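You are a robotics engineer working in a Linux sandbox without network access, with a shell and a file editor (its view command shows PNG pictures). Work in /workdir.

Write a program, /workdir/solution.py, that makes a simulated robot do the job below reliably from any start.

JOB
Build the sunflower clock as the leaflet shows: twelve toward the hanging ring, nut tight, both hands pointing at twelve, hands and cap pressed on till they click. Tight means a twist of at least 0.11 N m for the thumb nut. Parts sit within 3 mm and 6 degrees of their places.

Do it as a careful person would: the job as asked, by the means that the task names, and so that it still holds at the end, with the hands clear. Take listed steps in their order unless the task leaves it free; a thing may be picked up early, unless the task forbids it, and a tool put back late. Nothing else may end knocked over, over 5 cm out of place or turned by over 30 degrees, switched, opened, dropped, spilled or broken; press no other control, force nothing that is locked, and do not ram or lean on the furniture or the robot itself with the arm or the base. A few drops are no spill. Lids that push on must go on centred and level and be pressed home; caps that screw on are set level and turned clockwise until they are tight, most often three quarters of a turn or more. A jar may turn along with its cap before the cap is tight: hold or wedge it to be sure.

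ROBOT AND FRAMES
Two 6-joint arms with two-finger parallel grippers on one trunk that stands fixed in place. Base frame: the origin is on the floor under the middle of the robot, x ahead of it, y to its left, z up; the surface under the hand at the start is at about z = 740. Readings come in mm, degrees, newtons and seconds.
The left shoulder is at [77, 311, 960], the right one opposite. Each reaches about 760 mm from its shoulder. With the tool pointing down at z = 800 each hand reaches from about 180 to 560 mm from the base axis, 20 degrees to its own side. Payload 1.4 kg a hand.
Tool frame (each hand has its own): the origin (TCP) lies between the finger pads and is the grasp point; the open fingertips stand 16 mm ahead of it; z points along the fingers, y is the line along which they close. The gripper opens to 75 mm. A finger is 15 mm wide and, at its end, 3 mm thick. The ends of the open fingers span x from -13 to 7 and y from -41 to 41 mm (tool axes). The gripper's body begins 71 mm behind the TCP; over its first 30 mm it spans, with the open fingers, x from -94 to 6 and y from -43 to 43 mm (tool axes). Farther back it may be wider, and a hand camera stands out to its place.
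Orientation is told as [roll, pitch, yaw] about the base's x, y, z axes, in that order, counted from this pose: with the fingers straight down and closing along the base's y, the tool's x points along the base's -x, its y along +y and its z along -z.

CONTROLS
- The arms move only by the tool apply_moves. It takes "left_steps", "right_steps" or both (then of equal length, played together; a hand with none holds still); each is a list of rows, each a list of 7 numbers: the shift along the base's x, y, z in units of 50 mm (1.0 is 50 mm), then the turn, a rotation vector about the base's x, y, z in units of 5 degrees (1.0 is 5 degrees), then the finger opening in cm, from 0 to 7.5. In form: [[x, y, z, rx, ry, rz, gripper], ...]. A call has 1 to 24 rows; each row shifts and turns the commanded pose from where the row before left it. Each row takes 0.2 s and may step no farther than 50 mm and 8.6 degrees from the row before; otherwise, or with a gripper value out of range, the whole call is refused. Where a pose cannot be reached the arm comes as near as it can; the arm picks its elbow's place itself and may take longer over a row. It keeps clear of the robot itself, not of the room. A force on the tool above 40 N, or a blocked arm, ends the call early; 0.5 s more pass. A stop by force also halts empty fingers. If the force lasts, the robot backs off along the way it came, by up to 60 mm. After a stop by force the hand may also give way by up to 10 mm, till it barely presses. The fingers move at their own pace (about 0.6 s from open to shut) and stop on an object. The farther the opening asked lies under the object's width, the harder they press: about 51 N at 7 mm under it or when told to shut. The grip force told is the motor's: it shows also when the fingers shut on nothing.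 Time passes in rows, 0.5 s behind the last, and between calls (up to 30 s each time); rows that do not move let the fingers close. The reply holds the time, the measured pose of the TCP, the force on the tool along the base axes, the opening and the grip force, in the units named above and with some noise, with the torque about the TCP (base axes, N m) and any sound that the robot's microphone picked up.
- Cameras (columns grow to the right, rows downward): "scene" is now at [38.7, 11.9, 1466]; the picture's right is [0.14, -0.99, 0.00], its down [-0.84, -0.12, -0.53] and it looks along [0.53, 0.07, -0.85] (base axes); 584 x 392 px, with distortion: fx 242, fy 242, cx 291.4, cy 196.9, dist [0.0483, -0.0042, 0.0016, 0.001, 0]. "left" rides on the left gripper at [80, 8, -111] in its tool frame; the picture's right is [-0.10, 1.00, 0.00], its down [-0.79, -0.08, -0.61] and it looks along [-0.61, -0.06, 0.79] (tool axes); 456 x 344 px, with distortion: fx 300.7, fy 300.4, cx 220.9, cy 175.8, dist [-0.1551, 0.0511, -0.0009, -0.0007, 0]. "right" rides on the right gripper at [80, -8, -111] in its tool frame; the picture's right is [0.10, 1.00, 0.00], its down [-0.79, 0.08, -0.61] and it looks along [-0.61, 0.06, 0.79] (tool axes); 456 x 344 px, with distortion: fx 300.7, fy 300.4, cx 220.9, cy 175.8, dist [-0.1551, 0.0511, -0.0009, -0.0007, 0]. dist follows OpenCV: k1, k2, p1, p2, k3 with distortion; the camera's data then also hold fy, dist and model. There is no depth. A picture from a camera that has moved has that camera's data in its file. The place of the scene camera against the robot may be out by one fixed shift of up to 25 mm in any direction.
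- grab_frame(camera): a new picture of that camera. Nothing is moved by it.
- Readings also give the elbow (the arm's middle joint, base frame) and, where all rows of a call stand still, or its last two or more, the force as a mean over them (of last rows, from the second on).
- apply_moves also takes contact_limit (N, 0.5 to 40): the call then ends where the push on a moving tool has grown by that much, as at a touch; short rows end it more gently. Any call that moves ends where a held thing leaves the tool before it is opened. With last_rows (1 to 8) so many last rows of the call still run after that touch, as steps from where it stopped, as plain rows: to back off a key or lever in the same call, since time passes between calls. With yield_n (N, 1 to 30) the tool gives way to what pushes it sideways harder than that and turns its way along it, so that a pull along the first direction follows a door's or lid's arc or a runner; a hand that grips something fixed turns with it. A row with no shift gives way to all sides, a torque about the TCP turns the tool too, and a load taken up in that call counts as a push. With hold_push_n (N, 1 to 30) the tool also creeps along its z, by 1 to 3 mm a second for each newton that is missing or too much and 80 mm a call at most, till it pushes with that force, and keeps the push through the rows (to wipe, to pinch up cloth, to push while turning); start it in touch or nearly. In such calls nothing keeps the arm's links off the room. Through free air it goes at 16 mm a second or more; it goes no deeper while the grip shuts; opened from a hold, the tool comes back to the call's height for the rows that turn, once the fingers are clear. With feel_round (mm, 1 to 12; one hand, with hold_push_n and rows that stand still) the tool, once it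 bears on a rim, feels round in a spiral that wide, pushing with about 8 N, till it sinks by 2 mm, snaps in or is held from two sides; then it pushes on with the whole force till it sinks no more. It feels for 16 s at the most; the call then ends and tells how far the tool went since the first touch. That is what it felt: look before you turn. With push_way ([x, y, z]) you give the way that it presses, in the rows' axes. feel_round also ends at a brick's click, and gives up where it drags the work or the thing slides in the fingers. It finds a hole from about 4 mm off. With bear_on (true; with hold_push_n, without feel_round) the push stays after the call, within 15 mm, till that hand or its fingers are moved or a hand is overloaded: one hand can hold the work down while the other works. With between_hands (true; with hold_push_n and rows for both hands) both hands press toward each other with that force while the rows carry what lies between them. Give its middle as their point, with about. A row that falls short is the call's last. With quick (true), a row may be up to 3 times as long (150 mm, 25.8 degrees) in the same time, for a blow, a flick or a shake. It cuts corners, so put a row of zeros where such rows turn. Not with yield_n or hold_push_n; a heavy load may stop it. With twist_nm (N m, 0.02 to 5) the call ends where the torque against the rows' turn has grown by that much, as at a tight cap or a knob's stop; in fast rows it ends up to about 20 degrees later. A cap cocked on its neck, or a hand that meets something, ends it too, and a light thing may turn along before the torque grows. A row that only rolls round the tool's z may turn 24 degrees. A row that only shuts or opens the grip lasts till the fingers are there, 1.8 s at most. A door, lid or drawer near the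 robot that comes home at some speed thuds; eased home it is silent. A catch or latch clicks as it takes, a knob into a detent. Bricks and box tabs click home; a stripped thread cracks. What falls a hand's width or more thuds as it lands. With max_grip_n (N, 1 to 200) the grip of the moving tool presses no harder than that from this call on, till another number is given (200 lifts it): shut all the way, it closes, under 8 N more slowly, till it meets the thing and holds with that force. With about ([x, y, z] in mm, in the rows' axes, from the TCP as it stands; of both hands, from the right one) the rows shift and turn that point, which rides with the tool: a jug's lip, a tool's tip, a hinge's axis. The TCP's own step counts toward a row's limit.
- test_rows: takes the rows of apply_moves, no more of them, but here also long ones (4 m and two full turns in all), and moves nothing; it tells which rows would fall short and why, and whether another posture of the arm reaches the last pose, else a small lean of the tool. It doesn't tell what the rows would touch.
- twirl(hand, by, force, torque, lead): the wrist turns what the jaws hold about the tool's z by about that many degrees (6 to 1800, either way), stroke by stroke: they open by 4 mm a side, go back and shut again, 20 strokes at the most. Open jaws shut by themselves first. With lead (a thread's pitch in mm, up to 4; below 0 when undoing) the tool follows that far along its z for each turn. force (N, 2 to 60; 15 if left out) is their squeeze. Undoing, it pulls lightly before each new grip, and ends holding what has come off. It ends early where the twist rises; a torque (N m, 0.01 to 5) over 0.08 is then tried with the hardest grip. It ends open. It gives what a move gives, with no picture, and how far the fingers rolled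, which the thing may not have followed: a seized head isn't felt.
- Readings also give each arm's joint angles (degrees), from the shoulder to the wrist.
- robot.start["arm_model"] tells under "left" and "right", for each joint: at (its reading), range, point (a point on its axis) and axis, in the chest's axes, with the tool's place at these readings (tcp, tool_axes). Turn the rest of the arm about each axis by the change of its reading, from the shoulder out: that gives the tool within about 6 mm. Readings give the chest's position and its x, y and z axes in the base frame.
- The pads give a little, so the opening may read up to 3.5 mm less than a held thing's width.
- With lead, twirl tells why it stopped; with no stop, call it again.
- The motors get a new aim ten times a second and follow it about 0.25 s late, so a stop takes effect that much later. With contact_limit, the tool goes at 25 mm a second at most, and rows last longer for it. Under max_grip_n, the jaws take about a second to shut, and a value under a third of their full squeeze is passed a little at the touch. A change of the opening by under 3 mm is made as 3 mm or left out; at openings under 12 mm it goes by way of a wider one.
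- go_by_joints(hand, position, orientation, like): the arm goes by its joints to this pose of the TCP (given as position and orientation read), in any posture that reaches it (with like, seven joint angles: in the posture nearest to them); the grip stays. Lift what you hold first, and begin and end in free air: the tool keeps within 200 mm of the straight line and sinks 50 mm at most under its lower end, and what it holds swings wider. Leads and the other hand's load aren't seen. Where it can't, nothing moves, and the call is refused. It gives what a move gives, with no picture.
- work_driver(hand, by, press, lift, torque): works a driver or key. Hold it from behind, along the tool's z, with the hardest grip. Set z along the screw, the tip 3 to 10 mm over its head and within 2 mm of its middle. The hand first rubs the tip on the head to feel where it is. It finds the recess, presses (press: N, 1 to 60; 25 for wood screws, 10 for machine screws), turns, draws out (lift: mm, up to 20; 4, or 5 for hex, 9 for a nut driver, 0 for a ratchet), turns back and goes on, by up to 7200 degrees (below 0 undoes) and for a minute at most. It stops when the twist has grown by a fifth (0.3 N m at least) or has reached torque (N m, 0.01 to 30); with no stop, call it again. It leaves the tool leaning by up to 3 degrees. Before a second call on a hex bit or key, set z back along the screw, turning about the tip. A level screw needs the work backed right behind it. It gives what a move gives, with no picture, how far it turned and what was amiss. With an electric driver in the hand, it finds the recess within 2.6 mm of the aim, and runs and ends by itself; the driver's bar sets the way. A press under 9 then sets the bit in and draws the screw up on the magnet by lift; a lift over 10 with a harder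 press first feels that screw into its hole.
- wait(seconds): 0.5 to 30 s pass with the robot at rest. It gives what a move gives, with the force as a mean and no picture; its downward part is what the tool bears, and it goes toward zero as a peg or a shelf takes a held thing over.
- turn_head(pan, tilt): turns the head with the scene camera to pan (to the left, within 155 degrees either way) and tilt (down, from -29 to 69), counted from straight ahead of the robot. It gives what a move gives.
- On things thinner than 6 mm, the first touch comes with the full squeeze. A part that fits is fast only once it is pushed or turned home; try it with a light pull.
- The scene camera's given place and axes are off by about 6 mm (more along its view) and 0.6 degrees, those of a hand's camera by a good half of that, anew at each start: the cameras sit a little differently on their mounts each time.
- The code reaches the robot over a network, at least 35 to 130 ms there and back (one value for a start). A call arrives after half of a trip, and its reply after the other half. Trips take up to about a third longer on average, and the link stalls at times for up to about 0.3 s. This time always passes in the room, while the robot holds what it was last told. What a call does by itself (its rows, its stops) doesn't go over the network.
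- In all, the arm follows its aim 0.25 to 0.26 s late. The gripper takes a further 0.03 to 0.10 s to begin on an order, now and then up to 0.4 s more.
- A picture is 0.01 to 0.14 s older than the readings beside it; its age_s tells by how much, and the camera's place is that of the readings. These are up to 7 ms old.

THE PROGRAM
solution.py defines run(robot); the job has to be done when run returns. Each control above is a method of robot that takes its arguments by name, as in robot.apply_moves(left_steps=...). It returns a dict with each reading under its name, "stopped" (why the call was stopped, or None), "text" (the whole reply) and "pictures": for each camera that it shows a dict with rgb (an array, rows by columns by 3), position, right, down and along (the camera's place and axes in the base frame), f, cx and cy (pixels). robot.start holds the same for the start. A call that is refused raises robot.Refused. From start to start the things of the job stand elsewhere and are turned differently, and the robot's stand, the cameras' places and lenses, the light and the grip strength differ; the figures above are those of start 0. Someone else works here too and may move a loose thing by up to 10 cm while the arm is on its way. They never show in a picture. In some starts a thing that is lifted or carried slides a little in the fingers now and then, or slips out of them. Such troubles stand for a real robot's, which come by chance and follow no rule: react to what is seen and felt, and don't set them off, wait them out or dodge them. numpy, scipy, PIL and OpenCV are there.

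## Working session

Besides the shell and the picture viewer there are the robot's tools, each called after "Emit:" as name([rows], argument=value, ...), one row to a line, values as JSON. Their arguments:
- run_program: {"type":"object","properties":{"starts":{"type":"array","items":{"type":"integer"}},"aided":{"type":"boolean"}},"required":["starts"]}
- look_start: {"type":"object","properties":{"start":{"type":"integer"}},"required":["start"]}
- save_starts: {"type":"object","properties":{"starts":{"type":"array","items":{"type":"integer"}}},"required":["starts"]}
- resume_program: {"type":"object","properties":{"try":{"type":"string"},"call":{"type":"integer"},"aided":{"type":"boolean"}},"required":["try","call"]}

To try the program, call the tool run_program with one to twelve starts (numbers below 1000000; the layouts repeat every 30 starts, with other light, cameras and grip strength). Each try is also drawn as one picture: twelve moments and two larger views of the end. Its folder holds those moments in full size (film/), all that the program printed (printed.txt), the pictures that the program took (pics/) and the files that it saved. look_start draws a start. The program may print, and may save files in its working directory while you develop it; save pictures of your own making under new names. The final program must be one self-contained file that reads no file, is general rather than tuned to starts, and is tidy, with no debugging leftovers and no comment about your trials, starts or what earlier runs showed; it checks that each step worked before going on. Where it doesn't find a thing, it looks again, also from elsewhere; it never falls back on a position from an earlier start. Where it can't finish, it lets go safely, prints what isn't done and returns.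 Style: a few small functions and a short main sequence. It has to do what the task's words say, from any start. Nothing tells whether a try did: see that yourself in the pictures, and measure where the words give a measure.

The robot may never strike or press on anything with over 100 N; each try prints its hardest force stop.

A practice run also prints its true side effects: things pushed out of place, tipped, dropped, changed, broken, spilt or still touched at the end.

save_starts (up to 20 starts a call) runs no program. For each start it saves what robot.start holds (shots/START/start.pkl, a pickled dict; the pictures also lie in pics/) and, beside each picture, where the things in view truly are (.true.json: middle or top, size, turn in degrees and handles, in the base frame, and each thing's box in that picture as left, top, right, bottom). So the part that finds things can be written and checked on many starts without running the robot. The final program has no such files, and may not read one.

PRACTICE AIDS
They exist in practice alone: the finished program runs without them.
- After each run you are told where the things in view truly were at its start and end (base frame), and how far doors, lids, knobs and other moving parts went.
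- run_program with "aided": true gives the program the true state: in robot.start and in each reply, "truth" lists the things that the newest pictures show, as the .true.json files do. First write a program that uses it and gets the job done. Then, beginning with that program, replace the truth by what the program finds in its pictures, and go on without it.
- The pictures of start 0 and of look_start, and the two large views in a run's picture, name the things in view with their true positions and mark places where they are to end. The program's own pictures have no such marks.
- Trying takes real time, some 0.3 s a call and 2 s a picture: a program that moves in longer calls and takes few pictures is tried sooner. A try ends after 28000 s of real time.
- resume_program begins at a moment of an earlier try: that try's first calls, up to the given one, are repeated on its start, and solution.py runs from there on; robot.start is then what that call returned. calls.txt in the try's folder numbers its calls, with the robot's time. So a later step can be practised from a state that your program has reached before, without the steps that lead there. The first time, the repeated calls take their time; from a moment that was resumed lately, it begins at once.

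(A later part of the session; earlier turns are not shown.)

```bash
cd /workdir; sed -n 400,800p solution.py
```

```text
            return pose, 0.0
        slopes, offsets, sure = terms[:, :6], terms[:, 6], terms[:, 7]
        change, back = np.zeros(6), gap(pose, guess)
        for scale in np.geomspace(reach, reach / 5, 6):
            weights = sure / (1 + ((offsets - slopes @ change) / scale) ** 2) ** 2
            change = np.linalg.solve(slopes.T @ (slopes * weights[:, None]) + pull,
                                     slopes.T @ (weights * offsets) + pull @ back)
        pose = nudge(pose, change)
    return pose, float(np.mean((sure > 0.2) & (abs(offsets - slopes @ change) < 1)))


def fit_round(view, shape, guess, slack, axes=np.eye(4)):
    """A close fit at the guess or, if that agrees clearly less, the best of some looser fits round it."""
    pose, share = fit(view, shape, guess, slack, (4, 3, 2, 2), axes)
    if share > 0.8:
        return pose, share
    steps = box((-4, 0, 4), (-4, 0, 4)) @ view.pose[:3, :2].T
    other = max((fit(view, shape, guess, slack, (10, 6, 4, 2, 2), axes, step) for step in steps), key=second)
    return other if other[1] > share + 0.12 else (pose, share)


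def stencil(shape, colour, yaw, slant, step):
    """What a shape covers of a plan view, seen at a slant, and a band round that."""
    solids = [carry(frame(yaw=yaw), points) for own, points in shape.solids if own == colour]
    flat = [(points[:, :2] + points[:, 2:] * slant) / step for points in solids]
    band = max(2, round(6 / step))
    half = int(max(abs(points).max() for points in flat)) + band + 2
    inner = np.zeros((2 * half + 1, 2 * half + 1), np.uint8)
    for points in flat:
        cv2.fillConvexPoly(inner, cv2.convexHull(np.int32((points + half) * 16)), 1, shift=4)
    grown = cv2.dilate(inner, cv2.getStructuringElement(cv2.MORPH_ELLIPSE, (2 * band + 1, 2 * band + 1)))
    return np.float32(inner), np.float32(grown - inner)


def search(view, shape, colour, yaws, middle, half, step):
    """Yields (score, pose), best first, where the picture, laid flat, has a patch of that colour and shape."""
    x, y = np.meshgrid(*(np.arange(-reach, reach, step) for reach in half))
    points = np.stack([x, y, 0 * x], -1) + middle
    rgb, seen = view.look_up(points, 15)
    seen = cv2.erode(np.float32(seen), np.ones((5, 5)))
    wide = np.ones((int(shape.points[:, 1].max() / step) * 2 + 5,) * 2)
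    own = cv2.morphologyEx(np.float32(tint(rgb, colour) * seen), cv2.MORPH_TOPHAT, wide)
    ray = middle - view.eye
    scores = []
    for yaw in yaws:
        means = []
        for mask in stencil(shape, colour, yaw, ray[:2] / max(-ray[2], 20), step):
            total, area = (cv2.filter2D(image, -1, mask, borderType=cv2.BORDER_CONSTANT) for image in (own, seen))
            means.append((total / np.maximum(area, 0.5), area / mask.sum()))
        scores.append((means[0][0] - means[1][0]) * ramp(means[0][1], 0.2, 0.8) * ramp(means[1][1], 0.1, 0.5))
    best, turn = np.max(scores, 0), np.argmax(scores, 0)
    while best.max() > 0:
        at = np.unravel_index(best.argmax(), best.shape)
        pose = frame(points[at], yaws[turn[at]])
        yield float(best[at]), pose
        best[norm(carry(inv(pose), points) / (1.3, 0.8, 1), axis=2) < shape.radius] = 0


Sighting = namedtuple("Sighting", "pose score part")


def closer_look(view, part, pose, slack, reaches):
    """Fits a part to a patch of its colour, in each way that it may lie there."""
    guesses = [(part, pose)] + [(part, pose @ frame((10, 0, 0), 180))] * (part is PETAL)
    if part is CAP:
        guesses += [(CAP_ON_SIDE, pose @ frame(yaw=yaw)) for yaw in range(0, 360, 30)]
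    pose, share, part = max(((*fit(view, kind.shape, guess, slack, reaches), kind) for kind, guess in guesses),
                            key=lambda one: one[1] + 0.05 * one[2].upright)
    if part is CAP:
        red = view.sample(view.project(carry(pose, [lathe((radius, 12)) for radius in (1, 2, 3, 4)])))[..., 0]
        part = CAP_ON_TOP if red.min() < 0.57 * np.percentile(red, 75) else CAP  # its hole is dark
    if part is FACE:
        pose, match = toward_twelve(view, pose)
        share *= ramp(match, 0.2, 0.5)
    return Sighting(pose, share, part)


def spot(view, part, middle, half, step, count, resting):
    """The likeliest few sightings of a part; resting(pose) tells the height and slack it has there."""
    found = []
    reaches = np.geomspace(2 + max(6, part.shape.radius / 7) * view.focal[0] / norm(middle - view.eye), 2, 5)
    for score, pose in itertools.islice(search(view, part.shape, part.colour, part.yaws, middle, half, step), count):
        height, slack = resting(pose)
        ray = pose[:3, 3] - view.eye
        seen = closer_look(view, part, frame(ray * (height - pose[2, 3]) / ray[2]) @ pose, slack, reaches)
        found.append(seen._replace(score=min(2 * score, 1) * seen.score))
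    return sorted(found, key=second, reverse=True)


def turned_like(clock, other):
    """The star looks the same every 45 degrees: of those poses, the one that points most like another."""
    return clock @ frame(yaw=45 * round(wrap(heading(other) - heading(clock)) / 45))


def toward_ring(view, clock):
    """A clock pose, turned so that it points at the hanging ring if that stands out."""
    circles = np.array([lathe((radius, 0)) + RING for radius in (12, 5, 19)])
    shifted = np.vstack([circles + (x, y, 0) for x in (-2, 0, 2) for y in (-2, 0, 2)])

    def contrast(pose):
        rgb, seen = view.look_up(carry(pose, shifted))
        on, inside, outside = np.moveaxis(rgb[..., 2].reshape(9, 3, -1), 1, 0)
        return max(np.mean(on - np.maximum(inside, outside), axis=1).max() * seen.mean(), 0.03)

    return max((clock @ frame(yaw=yaw) for yaw in range(0, 360, 45)), key=contrast)


@functools.cache
def dial():
    """Points in rings round the face, and how light its numerals and its pointer make each."""
    drawing, font = np.zeros((700, 700), np.float32), cv2.FONT_HERSHEY_SIMPLEX
    for hour in range(1, 13):
        width, height = cv2.getTextSize(str(hour), font, 2.6, 10)[0]
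        x, y = 350 + 258 * np.sin(hour * np.pi / 6), 350 - 258 * np.cos(hour * np.pi / 6)
        cv2.putText(drawing, str(hour), (int(x - width / 2) + 3, int(y + height / 2) - 4), font, 2.6, 1, 10)
    cv2.fillConvexPoly(drawing, np.array([(350, 145), (325, 190), (375, 190)]), 1)
    points = np.array([lathe((radius, 5.5), sides=720) for radius in range(28, 63)])
    pixels = np.float32(350 - 5 * points[..., 1::-1])
    light = cv2.remap(cv2.GaussianBlur(drawing, (0, 0), 5), pixels, None, cv2.INTER_LINEAR)
    return points, light - light.mean()


def toward_twelve(view, face):
    """A face pose, turned so that it points at the twelve, and how well the numerals match."""
    points, drawn = dial()
    rgb, seen = view.look_up(carry(face, points))
    light = (rgb[..., 2] - rgb[..., 2][seen].sum() / max(seen.sum(), 1)) * seen
    match = np.fft.irfft(np.fft.rfft(light) * np.fft.rfft(drawn).conj()).sum(0)
    return face @ frame(yaw=match.argmax() / 2), match.max() / (norm(light) * norm(drawn) + 1e-9)


# ---------------------------------------------------------------- moving

CRUISE = 885.0  # height of the tool between places
STIFFNESS = np.array([80, 80, 80, 20, 12, 12]) * 1000 * np.radians(1) ** 2  # N mm for one degree squared
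FRICTION = np.array([[-0.5, -1.9, -1.1, -1.15, -0.75, -0.7], [0.5, 1.3, 1.1, 1.15, 0.75, 0.7]])
LIMITS = np.array([140, 110, 170, 85.5, 85, 116])
HOME = np.array([0, 30, 90, 60, 0, 0])


class Arm:
    """An arm whose readings are off by errors, and whose aim has to lead them against friction."""

    def __init__(self, robot, side):
        self.robot, self.side = robot, side
        self.errors, self.leads, self.clicked = np.zeros(9), FRICTION.copy(), False
        self.read(robot.start)
        self.aim, self.opening = self.joints, 75.0
        self.held, self.hold, self.picture = None, None, None
        picture = robot.start["pictures"][side]
        self.gains = white_balance(picture)
        self.mount = self.told_mount = inv(self.pose) @ camera_pose(picture)

    @property
    def pose(self):
        return self.pose_at(self.joints, self.errors)

    @property
    def bears(self):
        """Whether the shoulder leans on something."""
        return (self.aim - self.joints)[1] > 2.3

    @property
    def twist(self):
        """The clockwise twist of the wrist in N m, friction included: the mean of what its motor and its lag tell."""
        return (self.torque - 0.175 * (self.aim - self.joints)[5]) / 2

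    def offset(self, errors):
        """The errors are six joint angles and a shift; in the home posture the angles don't move the tool."""
        return errors[6:] + (tool_pose(self.side, HOME) - tool_pose(self.side, HOME + errors[:6]))[:3, 3]

    def pose_at(self, q, errors):
        """The tool's true pose at some joint readings."""
        return frame(self.offset(errors)) @ tool_pose(self.side, q + errors[:6])

    def joints_at(self, pose):
        """The joint readings that bring the tool truly to a pose, or as near as is safe."""
        pose = tool_pose(self.side, np.clip(joints_for(self.side, pose), -LIMITS, LIMITS))
        q = joints_for(self.side, frame(-self.offset(self.errors)) @ pose)
        return np.clip(q - self.errors[:6], -LIMITS, LIMITS)

    def read(self, reply):
        s, side = SIDES[self.side], self.side
        a = reply[side + "_joint angles"]
        q = np.array([-s * a[0], a[1], a[3], a[4], s * (a[5] - 90), s * a[6]])
        miss = reply[side + "_position"] - tool_pose(side, q)[:3, 3]
        self.joints = q + np.linalg.pinv(rates(lambda x: tool_pose(side, x)[:3, 3], q)) @ miss
        self.angles, self.width, self.torque = a, reply[side + "_width"], reply[side + "_ft_torque"][2]
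        self.listen(reply)

    def listen(self, reply):
        self.clicked |= "snap" in reply["text"] or "click" in reply["text"]
        return reply

    def check(self, reply):
        """Reads the reply to a move, which has to have run to its end."""
        self.read(reply)
        if reply["stopped"] or "now the measured one" in reply["text"]:
            self.aim = self.joints
            raise Missed(f"the {self.side} arm was stopped ({reply['stopped']})")

    def play(self, aims, rest=1):
        """Sends the aim through a list of joint vectors, a row each where the step allows."""
        poses, rows = [tool_pose(self.side, q) for q in (self.aim, *aims, *[aims[-1]] * rest)], []
        for a, b in zip(poses, poses[1:]):
            shift, turn = b[:3, 3] - a[:3, 3], a[:3, :3] @ gap(a, b)[3:]
            count = int(max(norm(shift) / 49, norm(turn) / 8.5)) + 1
            rows += [[*(shift / count / 50), *(turn / count / 5), self.opening / 10]] * count
        self.aim, self.picture = aims[-1], None
        for first in range(0, len(rows), 24):
            self.check(self.robot.apply_moves(**{self.side + "_steps": np.array(rows[first:first + 24]).tolist()}))

    def renew_aim(self):
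        """Tells the aim outright, since it drifts when it is told by steps."""
        pose = tool_pose(self.side, self.aim)
        turn = Rotation.from_matrix((pose @ FLIP)[:3, :3]).as_euler("xyz", degrees=True)
        with contextlib.suppress(self.robot.Refused):
            self.check(self.robot.go_by_joints(hand=self.side, position=pose[:3, 3].tolist(),
                                               orientation=turn.tolist(), like=self.angles))

    def follow(self, path, rest=1, learn=True):
        """Takes the joints along a path, and learns how far each one lags."""
        aims, aim, last, run = [], self.aim, self.joints, np.zeros(6)
        for q in path:
            step = np.where(abs(q - last) > np.where((q - last) * run > 0, 0, 0.06), q - last, 0)
            run = np.where(step * run < 0, 0, run) + step
            aim = np.where(step != 0, q + np.where(step > 0, self.leads[1], self.leads[0]), aim)
            last = last + step
            aims.append(aim)
        self.play(aims, rest)
        if learn:
            lag = np.clip(self.aim - self.joints, FRICTION - 0.8, FRICTION + 0.8)
            self.leads += (run * [[-1], [1]] > 1) * (lag - self.leads) / 2

    def edge(self, point, shift, turn=0.0):
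        """Shifts a point of the tool a little: sideways and round with the wrist, down with the shoulder."""
        def place(q):
            pose = self.pose_at(q, self.errors)
            return np.r_[carry(pose, point), wrap(heading(pose) - facing)]

        facing, step, lag = heading(self.pose), np.zeros(6), self.aim - self.joints
        slopes = rates(place, self.joints)
        step[1] = shift[2] * inv(slopes[:3, [1, 3, 4]])[0, 2]
        step[3:] = np.linalg.solve(slopes[[0, 1, 3], 3:], (np.r_[shift, turn] - slopes @ step)[[0, 1, 3]])
        step[5] *= turn != 0
        step[3:5] = np.linalg.solve(slopes[:2, 3:5], shift[:2] - slopes[:2, [1, 5]] @ step[[1, 5]])
        lead = 0.7 * np.where(step > 0, self.leads[1], self.leads[0])
        lag = np.where((abs(step) > 0.04) & ((lead - lag) * step > 0), lead, lag)
        lag[3:] = np.clip(lag, *(1.3 * self.leads))[3:]
        lag[[0, 2]] = 0
        self.play([self.joints + lag + step], rest=1)

    def settle(self, point, place, tolerance=0.8):
        """Edges a point of the tool to a place near it, and no higher than it is."""
        for _ in range(5):
            miss = place - carry(self.pose, point)
            if self.bears or norm(miss[:2]) < tolerance and miss[2] > -2:
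                return
            self.edge(point, np.r_[miss[:2], min(miss[2], 0)])

    def touch_down(self):
        """Lowers the fingertips till they bear on something."""
        for _ in range(5):
            if not self.bears:
                self.edge(TIP, np.array([0, 0, -5]))

    def push(self, force, rest=1):
        """Bears down with a force in newtons, without a sideways part."""
        give = -force * rates(lambda q: tool_pose(self.side, q)[2:3, 3], self.joints)[0] / STIFFNESS
        end = self.joints + give + np.clip(give, *self.leads)
        self.play(np.linspace(self.aim, end, int(abs(end - self.aim).max() / 1.5) + 2)[1:], rest)

    def press(self, force):
        """Bears down by the arm's own control, which can press harder."""
        self.picture = None
        rows = [[0] * 6 + [self.opening / 10]] * 12
        self.read(self.robot.apply_moves(**{self.side + "_steps": rows}, hold_push_n=force, push_way=[0, 0, -1]))
        self.aim = self.joints
        self.renew_aim()

    def above(self, pose, height, point=TIP):
        """A pose from which shoulder and wrist alone lower a point of the tool straight down into another."""
        q, place = self.joints_at(pose), carry(pose, point) + (0, 0, height)
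        for _ in range(3):
            slopes = rates(lambda x: carry(self.pose_at(x, self.errors), point), q)[:, [1, 3, 4]]
            q[[1, 3, 4]] += np.linalg.solve(slopes, place - carry(self.pose_at(q, self.errors), point))
        return self.pose_at(q, self.errors)

    def line(self, start, end, speed):
        """The joints along a straight way, which begins and ends slowly."""
        change, swing = gap(start, end), abs(self.joints_at(end) - self.joints_at(start))[:3].max()
        count = int(max(norm(change[:3]) / speed, norm(change[3:]) / 6, swing * 6 / speed) * 1.5) + 2
        shares = np.sin(np.arange(1, count + 1) / count * np.pi / 2) ** 2
        return [self.joints_at(between(start, end, share)) for share in shares]

    def slide(self, pose, speed=20, **options):
        self.follow(self.line(self.pose, pose, speed), **options)

    def travel(self, pose):
        """Goes up, over at cruising height, and down to a pose; slowly with a load, since a fast arm dips."""
        over = [raised(end, max(0, CRUISE - end[2, 3])) for end in (self.pose, pose)]
        start, end = (joints_for(self.side, p) for p in over)
        count = int(max(apart(*over) / 40, abs(end - start).max() / 7) * (2.5 if self.held else 1)) + 1
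        across = [tool_pose(self.side, q) for q in np.linspace(start, end, count + 1)[1:]]
        self.follow(self.line(self.pose, over[0], 40)
                    + [self.joints_at(raised(p, max(0, CRUISE - p[2, 3]))) for p in across]
                    + self.line(over[1], pose, 40), rest=0)
        self.renew_aim()

    def park(self):
        away = frame((270, 440 * SIDES[self.side], 1010), pitch=-15) @ FLIP
        if apart(self.pose, away) > 25:
            self.travel(away)

    def set_opening(self, opening):
        self.opening = opening
        self.play([self.aim], rest=1)

    def look(self, things=()):
        self.picture = self.picture or self.listen(self.robot.grab_frame(camera=self.side))["pictures"][self.side]
        self.joints = joints_for(self.side, camera_pose(self.picture) @ inv(self.told_mount))
        own = [(fingers(round(self.width)), self.pose), (PALM, self.pose)]
        return View(self.picture, self.gains, self.pose @ self.mount, [*own, *things])

    def find_fingers(self):
        """Finds out how the camera sits, from where it sees the open fingers."""
        view = self.look()
        shape = view.things.pop(0)[0]
        seen, share = fit(view, shape, self.pose, (5, 5, 5, 0.3, 0.3, 0.3), (20, 12, 8, 5, 3, 2, 2))
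        if share > 0.4:
            self.mount = inv(seen) @ view.pose


# ---------------------------------------------------------------- knowing where things are

LOOSE = FACE, PETAL, HOUR, MINUTE, CAP, NUT
ASKEW = 40, 40, 30, 8, 8, 10  # how far a thing may seem out of place before an arm's errors are known


class Thing:
    def __init__(self, part, pose):
        self.part, self.pose = part, pose


class Relief:
    """The heights of what stands on the table, each widened a little, or much."""

    def __init__(self, things):
        heights = np.full((900, 500), TABLE, np.float32)
        solids = [carry(pose, points) for shape, pose in things for _, points in shape.solids]
        for points in sorted(solids, key=lambda points: points[:, 2].max()):
            cv2.fillConvexPoly(heights, cv2.convexHull(np.int32(points[:, :2] / 2 + (0.5, 450.5))), points[:, 2].max())
        self.maps = {wide: cv2.dilate(heights, np.ones((wide + 1,) * 2)) for wide in (2, 12)}

    def under(self, points, wide=2):
        x, y = np.clip(points[:, :2] / 2 + (0.5, 450.5), 0, (499, 899)).astype(int).T
        return self.maps[wide][y, x]

    def resting(self, part, pose):
        """The height at which a part would lie at a place, and how far its pose may differ from that."""
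        rim = carry(pose, part.shape.marks[::4, :3])
        heights = self.under(np.vstack([rim + shift for shift in box((-4, 4), (-4, 4), [0])]))
        low, high = np.percentile(np.where(heights > CRUISE, TABLE, heights), (0, 95))
        if part is BACK:
            return STAR, (5, 5, 2, 0.5, 0.5, 10)
        return (low + high) / 2, (5, 5, 3, 0.7, 0.7, 10) if high - low < 1 else (5, 5, 5, 8, 8, 10)


class Bench:
    """The arms, and what is known of the things on the table."""

    def __init__(self, robot):
        self.robot, self.arms = robot, [Arm(robot, side) for side in SIDES]
        self.tray, self.clock = None, Thing(BACK, None)
        self.loose, self.mounted = [], []  # mounted things have their poses in the clock's axes
        self.gone = []  # things that were not where they seemed to be
        self.way, self.failed_ways = None, []  # the last way of gripping that was planned, and those that went wrong
        self.scene_shift, self.state = np.zeros(3), None
        self.doubt = np.diag(np.square([0.4, 0.7, 0.7, 4, 2.5, 2.5, 3, 3, 4] * 2 + [30] * 3))  # see learn_errors

    def things(self, but=None):
        """The (shape, pose) pairs of the parts."""
        held = {arm.held: arm.pose @ arm.hold for arm in self.arms if arm.held}
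        parts = [(thing, held.get(thing, thing.pose)) for thing in (self.clock, *self.loose)]
        parts += [(thing, self.clock.pose @ thing.pose) for thing in self.mounted]
        return [(thing.part.shape, pose) for thing, pose in parts if thing is not but]

    def relief(self, but=None):
        return Relief([(TRAY, self.tray), (ROUND_TRAY, self.tray), (STAND, np.eye(4)), *self.things(but)])

    def missing(self, part):
        return (8 if part is PETAL else 1) - sum(thing.part.name == part.name for thing in self.loose + self.mounted)

    def find(self, part):
        """The loose things of a kind."""
        for _ in range(2):
            if found := [thing for thing in self.loose if thing.part.name == part.name]:
                return found
            self.gather()
        raise Missed(f"the {part.name} was not found")
```

```bash
cd /workdir; sed -n 800,1210p solution.py
```

```text
    def give_up(self, thing, why):
        """Forgets a thing, so that it will be searched for anew."""
        if thing in self.loose:
            self.loose.remove(thing)
            self.gone.append(thing)
        raise Missed(f"the {thing.part.name} {why}")

    def is_on(self, part):
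        return sum(thing.part is part for thing in self.mounted) == (8 if part is PETAL else 1)

    @property
    def work_spot(self):
        """A place on the board where both hands reach the pin, and the left one the farthest slots."""
        return np.array([self.tray[0, 3] - 113, 45, STAR])

    def nearest_arm(self, thing):
        return min(self.arms, key=lambda arm: norm(thing.pose[:3, 3] - shoulder(arm.side)))

    def use(self, arm):
        for other in self.arms:
            if other is not arm:
                other.park()

    def spot_clock(self, view, middle, half, step, slack):
        """Searches a picture for the clock, by its face once that is on, else by its hub."""
        part, seat = (FACE, FACE_SEAT) if self.is_on(FACE) else (BACK, np.eye(4))
        height = STAR + seat[2, 3]
        found = spot(view, part, np.r_[middle[:2], height], half, step, 1, lambda _: (height, slack))
        if not found:
            raise Missed("the clock was not seen")
        return found[0].pose @ inv(seat), found[0].score

    def overview(self):
        """A picture of the whole table, and the middle and half the size of what is to be searched in it."""
        self.use(None)
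        picture = self.robot.grab_frame(camera="scene")["pictures"]["scene"]
        view = View(picture, white_balance(picture), frame(self.scene_shift) @ camera_pose(picture))
        _, guess = next(search(view, TRAY, "grey", range(-12, 13, 3), np.array([550, 50, BOARD]), (330, 700), 8))
        tray, share = fit(view, TRAY, guess, (40, 40, 15, 0.2, 0.2, 1), (20, 12, 8, 5, 3, 2, 2))
        if share < 0.35:
            raise Missed("the board was not seen")
        self.tray = level(tray, BOARD)
        view.pose = self.tray @ inv(tray) @ view.pose
        return view, carry(self.tray, (-65, 0, 0)), (320, 570), 2.5

    def find_clock(self):
        """Looks for the clock and its hanging ring with the head."""
        view, *field = self.overview()
        clock, score = self.spot_clock(view, *field, (5, 5, 2, 0.1, 0.1, 10))
        if score < 0.3:
            raise Missed("the clock was not seen")
        self.clock.pose = toward_ring(view, clock if self.clock.pose is None else turned_like(clock, self.clock.pose))

    def survey(self, view, *field, on_top=False):
        """Searches a picture for the parts whose places aren't known, between the other things or on top of them."""
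        own = [*view.things, (ROUND_TRAY, self.tray)]
        for part in filter(self.missing, LOOSE):
            view.things = own + [thing for thing in self.things() if not on_top or thing[0] is part.shape]
            resting = functools.partial(self.relief().resting, part)
            for seen in spot(view, part, *field, self.missing(part) + 2, resting):
                known = [thing.pose for thing in self.gone + self.loose if thing.part.name == part.name]
                if seen.score > 0.4 and self.missing(part) and all(apart(seen.pose, pose) > 20 for pose in known):
                    self.loose.append(Thing(seen.part, seen.pose))

    def gather(self):
        """Looks for missing parts with the head, then with the hands from all round, and last on the clock."""
        self.survey(*self.overview())
        for arm, swing in itertools.product(self.arms, (-40, -5, 25)):
            if any(map(self.missing, LOOSE)):
                base = frame(shoulder(arm.side), swing * SIDES[arm.side])
                self.use(arm)
                arm.travel(base @ frame((300, 0, 0)) @ FLIP)
                self.survey(arm.look(), carry(base, (470, 0, BOARD - base[2, 3])), (330, 330), 1.8)
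        for arm in self.arms:
            if any(map(self.missing, LOOSE)):
                self.face_clock(arm, 70, 930, 0, -5)
                self.survey(arm.look(), carry(self.clock.pose, (0, 0, 10)), (160, 160), 1.5, on_top=True)
        self.gone = []

    def face_clock(self, arm, back, height, turn, pitch):
        """Brings a hand to where its camera sees the clock."""
        place = self.clock.pose[:3, 3]
        self.use(arm)
        arm.opening = 75
        arm.travel(frame((*place[:2], height), bearing(place - shoulder(arm.side)) + turn)
                   @ frame((-back, 0, 0), pitch=pitch) @ FLIP)

    def view_clock(self, arm):
        """Looks at the whole clock from a little way off."""
        self.face_clock(arm, 150, 940, 0, -12)
        self.sight_clock(arm)

    def calibrate(self):
        """Finds the arms' errors from views of the clock, and then the scene camera's."""
        self.robot.turn_head(pan=5, tilt=58)
        self.find_clock()
        for arm in self.arms:
            arm.find_fingers()
            for stand in ((260, 990, 0, -15), (150, 930, 40, -14), (90, 890, 0, -20), (150, 900, -40, -26)):
                self.face_clock(arm, *stand)
                self.sight_clock(arm, ASKEW)
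                self.learn_errors(arm, moved=False)
        true = self.clock.pose
        self.find_clock()
        self.scene_shift[:2] += (true - self.clock.pose)[:2, 3]
        self.find_clock()
        self.gather()

    def sight_clock(self, arm, slack=(10, 10, 5, 0.7, 0.7, 10)):
        """Looks where the clock is, and searches round that place if it isn't there."""
        view, last = arm.look(), self.clock.pose
        own = view.things

        def match(guess, *reaches):
            self.clock.pose = guess
            view.things = own + self.things(but=self.clock)
            return fit(view, BACK_SHAPE, guess, slack, *reaches)

        pose, share = match(last)
        if share < 0.65:
            view.things = own
            found = self.spot_clock(view, last[:3, 3], (250, 250), 2, slack)[0]
            if not self.is_on(FACE):
                found = turned_like(found, last)
            guesses = [found] + [swung(last, view.eye, found[:3, 3]) @ frame(yaw=yaw) for yaw in (0, -10, 10)]
            pose, share = max([(pose, share), *map(match, guesses[:4 if slack is ASKEW else 1])], key=second)
        if self.is_on(FACE):  # little of the back shows, so the face's rim has to lead the way to the pin
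            self.clock.pose = pose
            view.things = own + [thing for thing in self.things() if thing[0] is not FACE_SHAPE]
            face = fit(view, FACE_SHAPE, pose @ FACE_SEAT, (*slack[:5], 0.1))[0]
            pose, share = match(face @ inv(FACE_SEAT), (4, 3, 2, 2))
        self.clock.pose = pose if share > 0.5 else last
        if share <= 0.5:
            raise Missed("the clock is not where it was")

    def read_dial(self, arm):
        """Tells by the numerals how the clock is turned."""
        face, match = toward_twelve(arm.look(self.things()[1:]), self.clock.pose @ FACE_SEAT)
        if match < 0.3:
            raise Missed("the numerals were not seen")
        self.clock.pose = turned_like(self.clock.pose, face)

    def learn_errors(self, arm, moved=True):
        """The clock, as just seen, lies level at a known height; a Kalman filter draws the arms' errors from that."""
        seen, own = inv(arm.pose) @ self.clock.pose, np.arange(9) + 9 * self.arms.index(arm)

        def miss(x):
            return gap(frame((x[18], x[19], STAR), x[20]), arm.pose_at(arm.joints, x[own]) @ seen)

        if self.state is None or moved:
            self.state = np.r_[self.arms[0].errors, self.arms[1].errors, self.clock.pose[:2, 3],
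                               heading(self.clock.pose)]
        slopes = rates(miss, self.state)
        for moved in (moved, True):
            doubt = self.doubt + np.diag(np.square([0.05] * 18 + [50.0 * moved] * 3))
            weights = inv(slopes @ doubt @ slopes.T + np.diag(np.square([1.5] * 3 + [0.3] * 3)))
            if miss(self.state) @ weights @ miss(self.state) < 40:
                break
        gain, before = doubt @ slopes.T @ weights, self.state
        for _ in range(3):
            self.state = before - gain @ (miss(self.state) - slopes @ (self.state - before))
        self.doubt = doubt - gain @ slopes @ doubt
        self.arms[0].errors, self.arms[1].errors = self.state[:9], self.state[9:18]
        self.clock.pose = arm.pose @ seen

    def sight_hold(self, arm, slack=(1, 0.5, 1, 0.5, 1, 1)):
        """Looks how the held part sits in the hand, where it may slide and turn between the pads."""
        pose, share = fit_round(arm.look(self.things(but=arm.held)), arm.held.part.shape, arm.pose @ arm.hold, slack,
                                inv(arm.hold) @ frame(TIP - (0, 0, 5)))
        if share < 0.22:
            raise Missed(f"the {arm.held.part.name} is not in the hand")
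        arm.hold = inv(arm.pose) @ pose

    def sight(self, arm, thing):
        """Makes sure of a thing's pose from close by."""
        if thing is self.clock:
            return self.sight_clock(arm)
        pose, share = fit_round(arm.look(self.things(but=thing)), thing.part.shape, thing.pose, (4, 4, 2, 0.7, 0.7, 3))
        if share < 0.5:
            raise Missed(f"the {thing.part.name} is not where it was")
        thing.pose = pose

    def locate(self, arm, thing):
        """Looks closely for a thing round its last place."""
        if thing is self.clock:
            self.sight_clock(arm)
            if self.is_on(FACE):
                self.read_dial(arm)
            return self.learn_errors(arm)
        view, part = arm.look(self.things(but=thing)), thing.part if thing.part.upright else CAP
        resting = functools.partial(self.relief(but=thing).resting, part)
        found = spot(view, part, thing.pose[:3, 3], (130, 130), 1.5, 3, resting)
        for reaches in (4, 3, 2, 2), (12, 8, 5, 3, 2):
            found.append(closer_look(view, part, thing.pose, resting(thing.pose)[1], reaches))
        seen = max(found, key=lambda seen: seen.score - apart(seen.pose, thing.pose) / 300)
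        if seen.score < 0.5:
            self.give_up(thing, "is not where it was")
        thing.pose, thing.part = seen.pose, seen.part


# ---------------------------------------------------------------- choosing grips

ROOM = 7  # between an open finger and the part
PITCHES = (-10, 3, -16, -24, -33, -40, 16, 28, 37)
BODY = np.vstack([box(range(-94, 11, 20), range(-48, 49, 16), [-68]), box((-85, -5), (-40, 40), (-160, -240)),
                  box((58, 80, 102), (-30, -10, 10, 30), (-89, -133))])  # points on the palm, the wrist and the camera
Plan = namedtuple("Plan", "arm tool target kind")


def grip(part, turn, pitch, along=0):
    """The tool's pose in a part's axes, with the fingertips' lowest edge at the part's hold, or along from it."""
    return frame(part.hold + np.array([along, 0, abs(pitch) * 0.07]), turn, pitch) @ FLIP @ frame(-TIP)


def strain(relief, arm, tool, opening, rise=0):
    """How awkward a tool pose is; infinite if it, or a rise above it, is out of reach or something is in the way."""
    top = raised(tool, rise)
    if norm(tool[:3, 3] - shoulder(arm.side)) > 790 or (margin := joint_margin(q := joints_for(arm.side, top))) < 0:
        return np.inf
    if (margin := min(margin, joint_margin(arm.joints_at(top)))) < 0:
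        return np.inf
    tips, body = carry(tool, fingers(opening).marks[::5, :3]), carry(tool, BODY)
    sunk = (relief.under(tips) - tips[:, 2]).max()
    if sunk > 6 or (relief.under(body, 12) - body[:, 2]).max() > -6:
        return np.inf
    return 10 / (margin + 3) + max(sunk, 0) / 3 + abs(tilt(tool @ FLIP) - 10) / 15 + abs(q[5]) / 300


def holds(relief, part, poses, ways, rise=0):
    """For each (arm, turn, pitch, along) that can hold a part at one of some poses: the least strain, and the pose."""
    best = {}
    for way in ways:
        tool = grip(part, *way[1:])
        costs = [strain(relief, way[0], pose @ tool, part.width + 2 * ROOM, rise) for pose in poses]
        if min(costs, default=np.inf) < np.inf:
            best[way] = min(costs), poses[np.argmin(costs)]
    return best


def alike(part, pose):
    """The poses of a part that can't be told from one pose."""
    return [pose @ frame(yaw=yaw) for yaw in (ALL_ROUND if len(part.turns) == 1 else [0])]


def spare_places(bench, relief, thing):
    """Free, flat places for a thing, clear of the clock's way to the work spot; the nearest come first."""
    radius = thing.part.shape.radius
    way = np.linspace(bench.clock.pose[:2, 3], bench.work_spot[:2], 8)
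    disc = lathe(*[(r, 0) for r in np.linspace(3, max(radius + 6, 35), 6)], sides=30)
    places = []
    for place in box(range(250, 600, 15), bench.tray[1, 3] + np.arange(-450, 451, 15), [0]):
        heights = relief.under(place + disc)
        if np.ptp(heights) < 1 and heights[0] < BOARD + 1 and norm(way - place[:2], axis=1).min() > 155 + radius:
            places.append(place + (0, 0, heights[0]))

    def awkward(place):
        return norm(place - thing.pose[:3, 3]) / 3 + max(60, min(abs(norm(place - shoulder(s)) - 480) for s in SIDES))

    chosen = []
    for place in sorted(places, key=awkward):
        if all(norm(place - other) > 50 for other in chosen):
            chosen.append(place)
    return chosen


def plan(bench, thing, goal, aside=False):
    """How to take a thing to its goal, or else to a place from which it can be taken there."""
    part, relief = thing.part, bench.relief(but=thing)
    sunk = min(relief.under(thing.pose[None, :3, 3])[0], BOARD) - thing.pose[2, 3]
    thing.pose = raised(thing.pose, max(sunk - 3, 0))  # a camera may see it lower than the ground it lies on
    stances = itertools.product(part.turns, PITCHES) if part.upright else ((180, -34), (180, -22), (0, 45))
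    ways = [(arm, *stance) for stance in stances for arm in bench.arms]
    takes = holds(relief, part, alike(part, thing.pose), ways)
    if part is PETAL and not takes:
        takes = holds(relief, part, [thing.pose], [(*way, along) for way in ways for along in (-18, -46)])
    if part.upright:
        ways = [way for way in ways if abs(way[2]) < part.lean]
        sets = holds(relief, part, alike(part, goal), ways, part.entries[0][0] + 5)
    else:
        place = spare_places(bench, relief, thing)[0] + (0, 0, 8)
        sets = holds(relief, part, [frame(place, yaw, -75) @ frame((0, 0, -7)) for yaw in ALL_ROUND], ways)

    def best(first, then):
        costs = [(way, first[way][0] + then[way][0] + bench.failed_ways.count(way)) for way in first if way in then]
        return min(costs, key=second, default=(None, 50))

    if not sets and not aside:
        raise Missed(f"the place for the {part.name} is out of reach")
    way, target = best(takes, sets)[0], None
    if way and not aside and tilt(thing.pose) < 6:
        target = sets[way][1]
    elif takes and part is not BACK:
        least = np.inf
        for rank, place in enumerate(spare_places(bench, relief, thing)):
            for yaw in range(0, 360, 30) if len(part.turns) > 1 else [0]:
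                there = holds(relief, part, alike(part, frame(place, yaw)), {**takes, **sets})
                (one, cost), more = best(takes, there), best(there, sets)[1]
                if one and cost + more + rank / 8 < least:
                    way, target, least = one, there[one][1], cost + more + rank / 8
            if least < 3 + rank:
                break
    if target is None:
        return plan_drag(bench, thing)
    thing.pose, bench.way = takes[way][1], way
    return Plan(way[0], thing.pose @ grip(part, *way[1:]), target, "set" if apart(target, goal) < 1 else "move")


def shove(shape, tips, way):
    """Yields, for every 20 mm that each of some fingertips goes one way, the pose it has shoved a flat shape into.

    The tips and the way are complex numbers in the shape's axes.
    """
    rim, places, turns = shape.marks[:, :2] @ (1, 1j), 0 * tips, 0 * tips.real
    for length in range(2, 162, 2):
        spins = np.exp(1j * turns)
        own = (tips + length * way - places) / spins
        near = rim[abs(own[:, None] - rim).argmin(1)]
        normal = np.exp(1j * np.angle(near - own))
        push = normal * np.exp(1j * np.clip(np.angle(way / spins / normal), -0.4, 0.4))
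        turn = (near.conj() * push).imag / (0.7 * rim.var())
        amount = np.maximum(4 - abs(near - own), 0) / ((push + 1j * turn * near) / normal).real
        places, turns = places + amount * push * spins, turns + amount * turn
        if length % 20 == 0:
            yield length, [frame((z.real, z.imag, 0), np.degrees(angle)) for z, angle in zip(places, turns)]


def lanes(arm, thing, relief):
    """Ways to shove a thing, the best first: the cost, a frame at the thing's rim with x along the way, how far."""
    marks, flat = thing.part.shape.marks[:, :3], level(thing.pose, 0)
    rim = carry(thing.pose, marks)
    floor = BOARD if np.percentile((rim - marks)[:, 2], 75) > (TABLE + BOARD) / 2 else TABLE
    handle, base = (-20 * (thing.part is PETAL), 0, 0), lathe((25, 0), sides=8)

    def awkward(pose):
        far = norm((carry(pose, handle) - shoulder(arm.side))[:2]) - 470
        return (max(far, 290 - pose[0, 3], 0) + 40 * (relief.under(carry(pose, base)).min() < floor)
                + 30 * (relief.under(carry(pose, marks[::4]), 12).max() > floor))

    found = []
    for yaw in range(0, 360, 15):
        lane, cost = frame((*flat[:2, 3], floor), yaw), 0
        x, y, _ = carry(inv(lane), rim).T
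        tips = np.array([x[abs(y - aside) < 5].min() - 5 + 1j * aside for aside in np.arange(y.min(), y.max(), 4)])
        way = np.exp(1j * np.radians(yaw - heading(flat)))
        for length, moves in shove(thing.part.shape, tips * way, way):
            cost += 1 + 4 * max(relief.under(rim + length * lane[:3, 0]).max() - floor, 0)
            ends = np.convolve([awkward(flat @ move) for move in (np.eye(4), *moves, np.eye(4))], [1 / 3] * 3, "valid")
            found += [(cost + end, lane @ frame((tip.real, tip.imag, 0)), length)
                      for end, tip, move in zip(ends, tips, moves) if norm(move[:2, 3]) > 20]
    return sorted(found, key=itemgetter(0))


def plan_drag(bench, thing):
    """How to shove a thing that can't be gripped to a better place, with the shut fingers' tips behind it."""
    arm, relief = bench.nearest_arm(thing), bench.relief(but=thing)

    @functools.cache
    def poke(turn, *point):
        tools = [frame(point, bearing(point - shoulder(arm.side)), pitch) @ frame(yaw=turn) @ FLIP @ frame(-TIP)
                 for pitch in (37, 25, 0, -15, -25, -33, -40, -46, -51, -55)]
        return min(((tool, strain(relief, arm, tool, 0)) for tool in tools), key=second)

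    best, least = None, np.inf
    for (cost, lane, length), room, turn in itertools.product(lanes(arm, thing, relief), (14, 8, 3), (0, 90, -90)):
        own = cost / 12 + 6 / room
        if own < least:
            start, first = poke(turn, *carry(lane, (-room, 0, 0)))
            if own + first < least:
                end, then = poke(turn, *carry(lane, (length, 0, 0)))
                if own + first + then / 4 < least:
                    best, least = Plan(arm, start, end, "drag"), own + first + then / 4
    return best or bench.give_up(thing, "is out of reach")


# ---------------------------------------------------------------- handling

HOVER, TRIES, TIGHT = 60, 8, 0.14
PECKS = [(0, 0), (0, 0), (1, 0), (-1, 0), (0, 1), (0, -1), (1.5, 1.5), (-1.5, -1.5), (1.5, -1.5), (-1.5, 1.5)]


def close_in(bench, thing, goal, aside=False):
    """Hovers over a thing and looks at it closely, till the plan for it holds good."""
    step = plan(bench, thing, goal, aside)
    for tries in range(4):
        pose, part, arm, tool = thing.pose, thing.part, step.arm, step.tool
        bench.use(arm)
        arm.opening = 75
        arm.travel(frame((*(pose - tool)[:2, 3], 15)) @ tool @ frame((0, 0, -HOVER)))
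        bench.locate(arm, thing)
        if tries and thing.part is part and apart(pose, thing.pose) < 8:
            thing.pose = pose
            return step
        step = plan(bench, thing, goal, aside)
        if step.arm is arm and abs(gap(tool, step.tool)).max() < 40:
            return step
    raise Missed(f"no grip on the {thing.part.name} was found")


def pick(bench, thing, arm, tool):
    """Grips a thing, with the fingertips down on what it lies on."""
    part, hold = thing.part, inv(thing.pose) @ tool
    arm.opening = part.width + 2 * ROOM
    arm.slide(raised(tool, 22))
    bench.sight(arm, thing)
    place = carry(thing.pose @ hold, TIP)
    arm.settle(TIP, place + (0, 0, 0 if part is BACK else 6))
    if part is not BACK:
        arm.touch_down()
    if (carry(arm.pose, TIP) - place)[2] > 6:
        raise Missed(f"the fingers did not get down beside the {part.name}")
```

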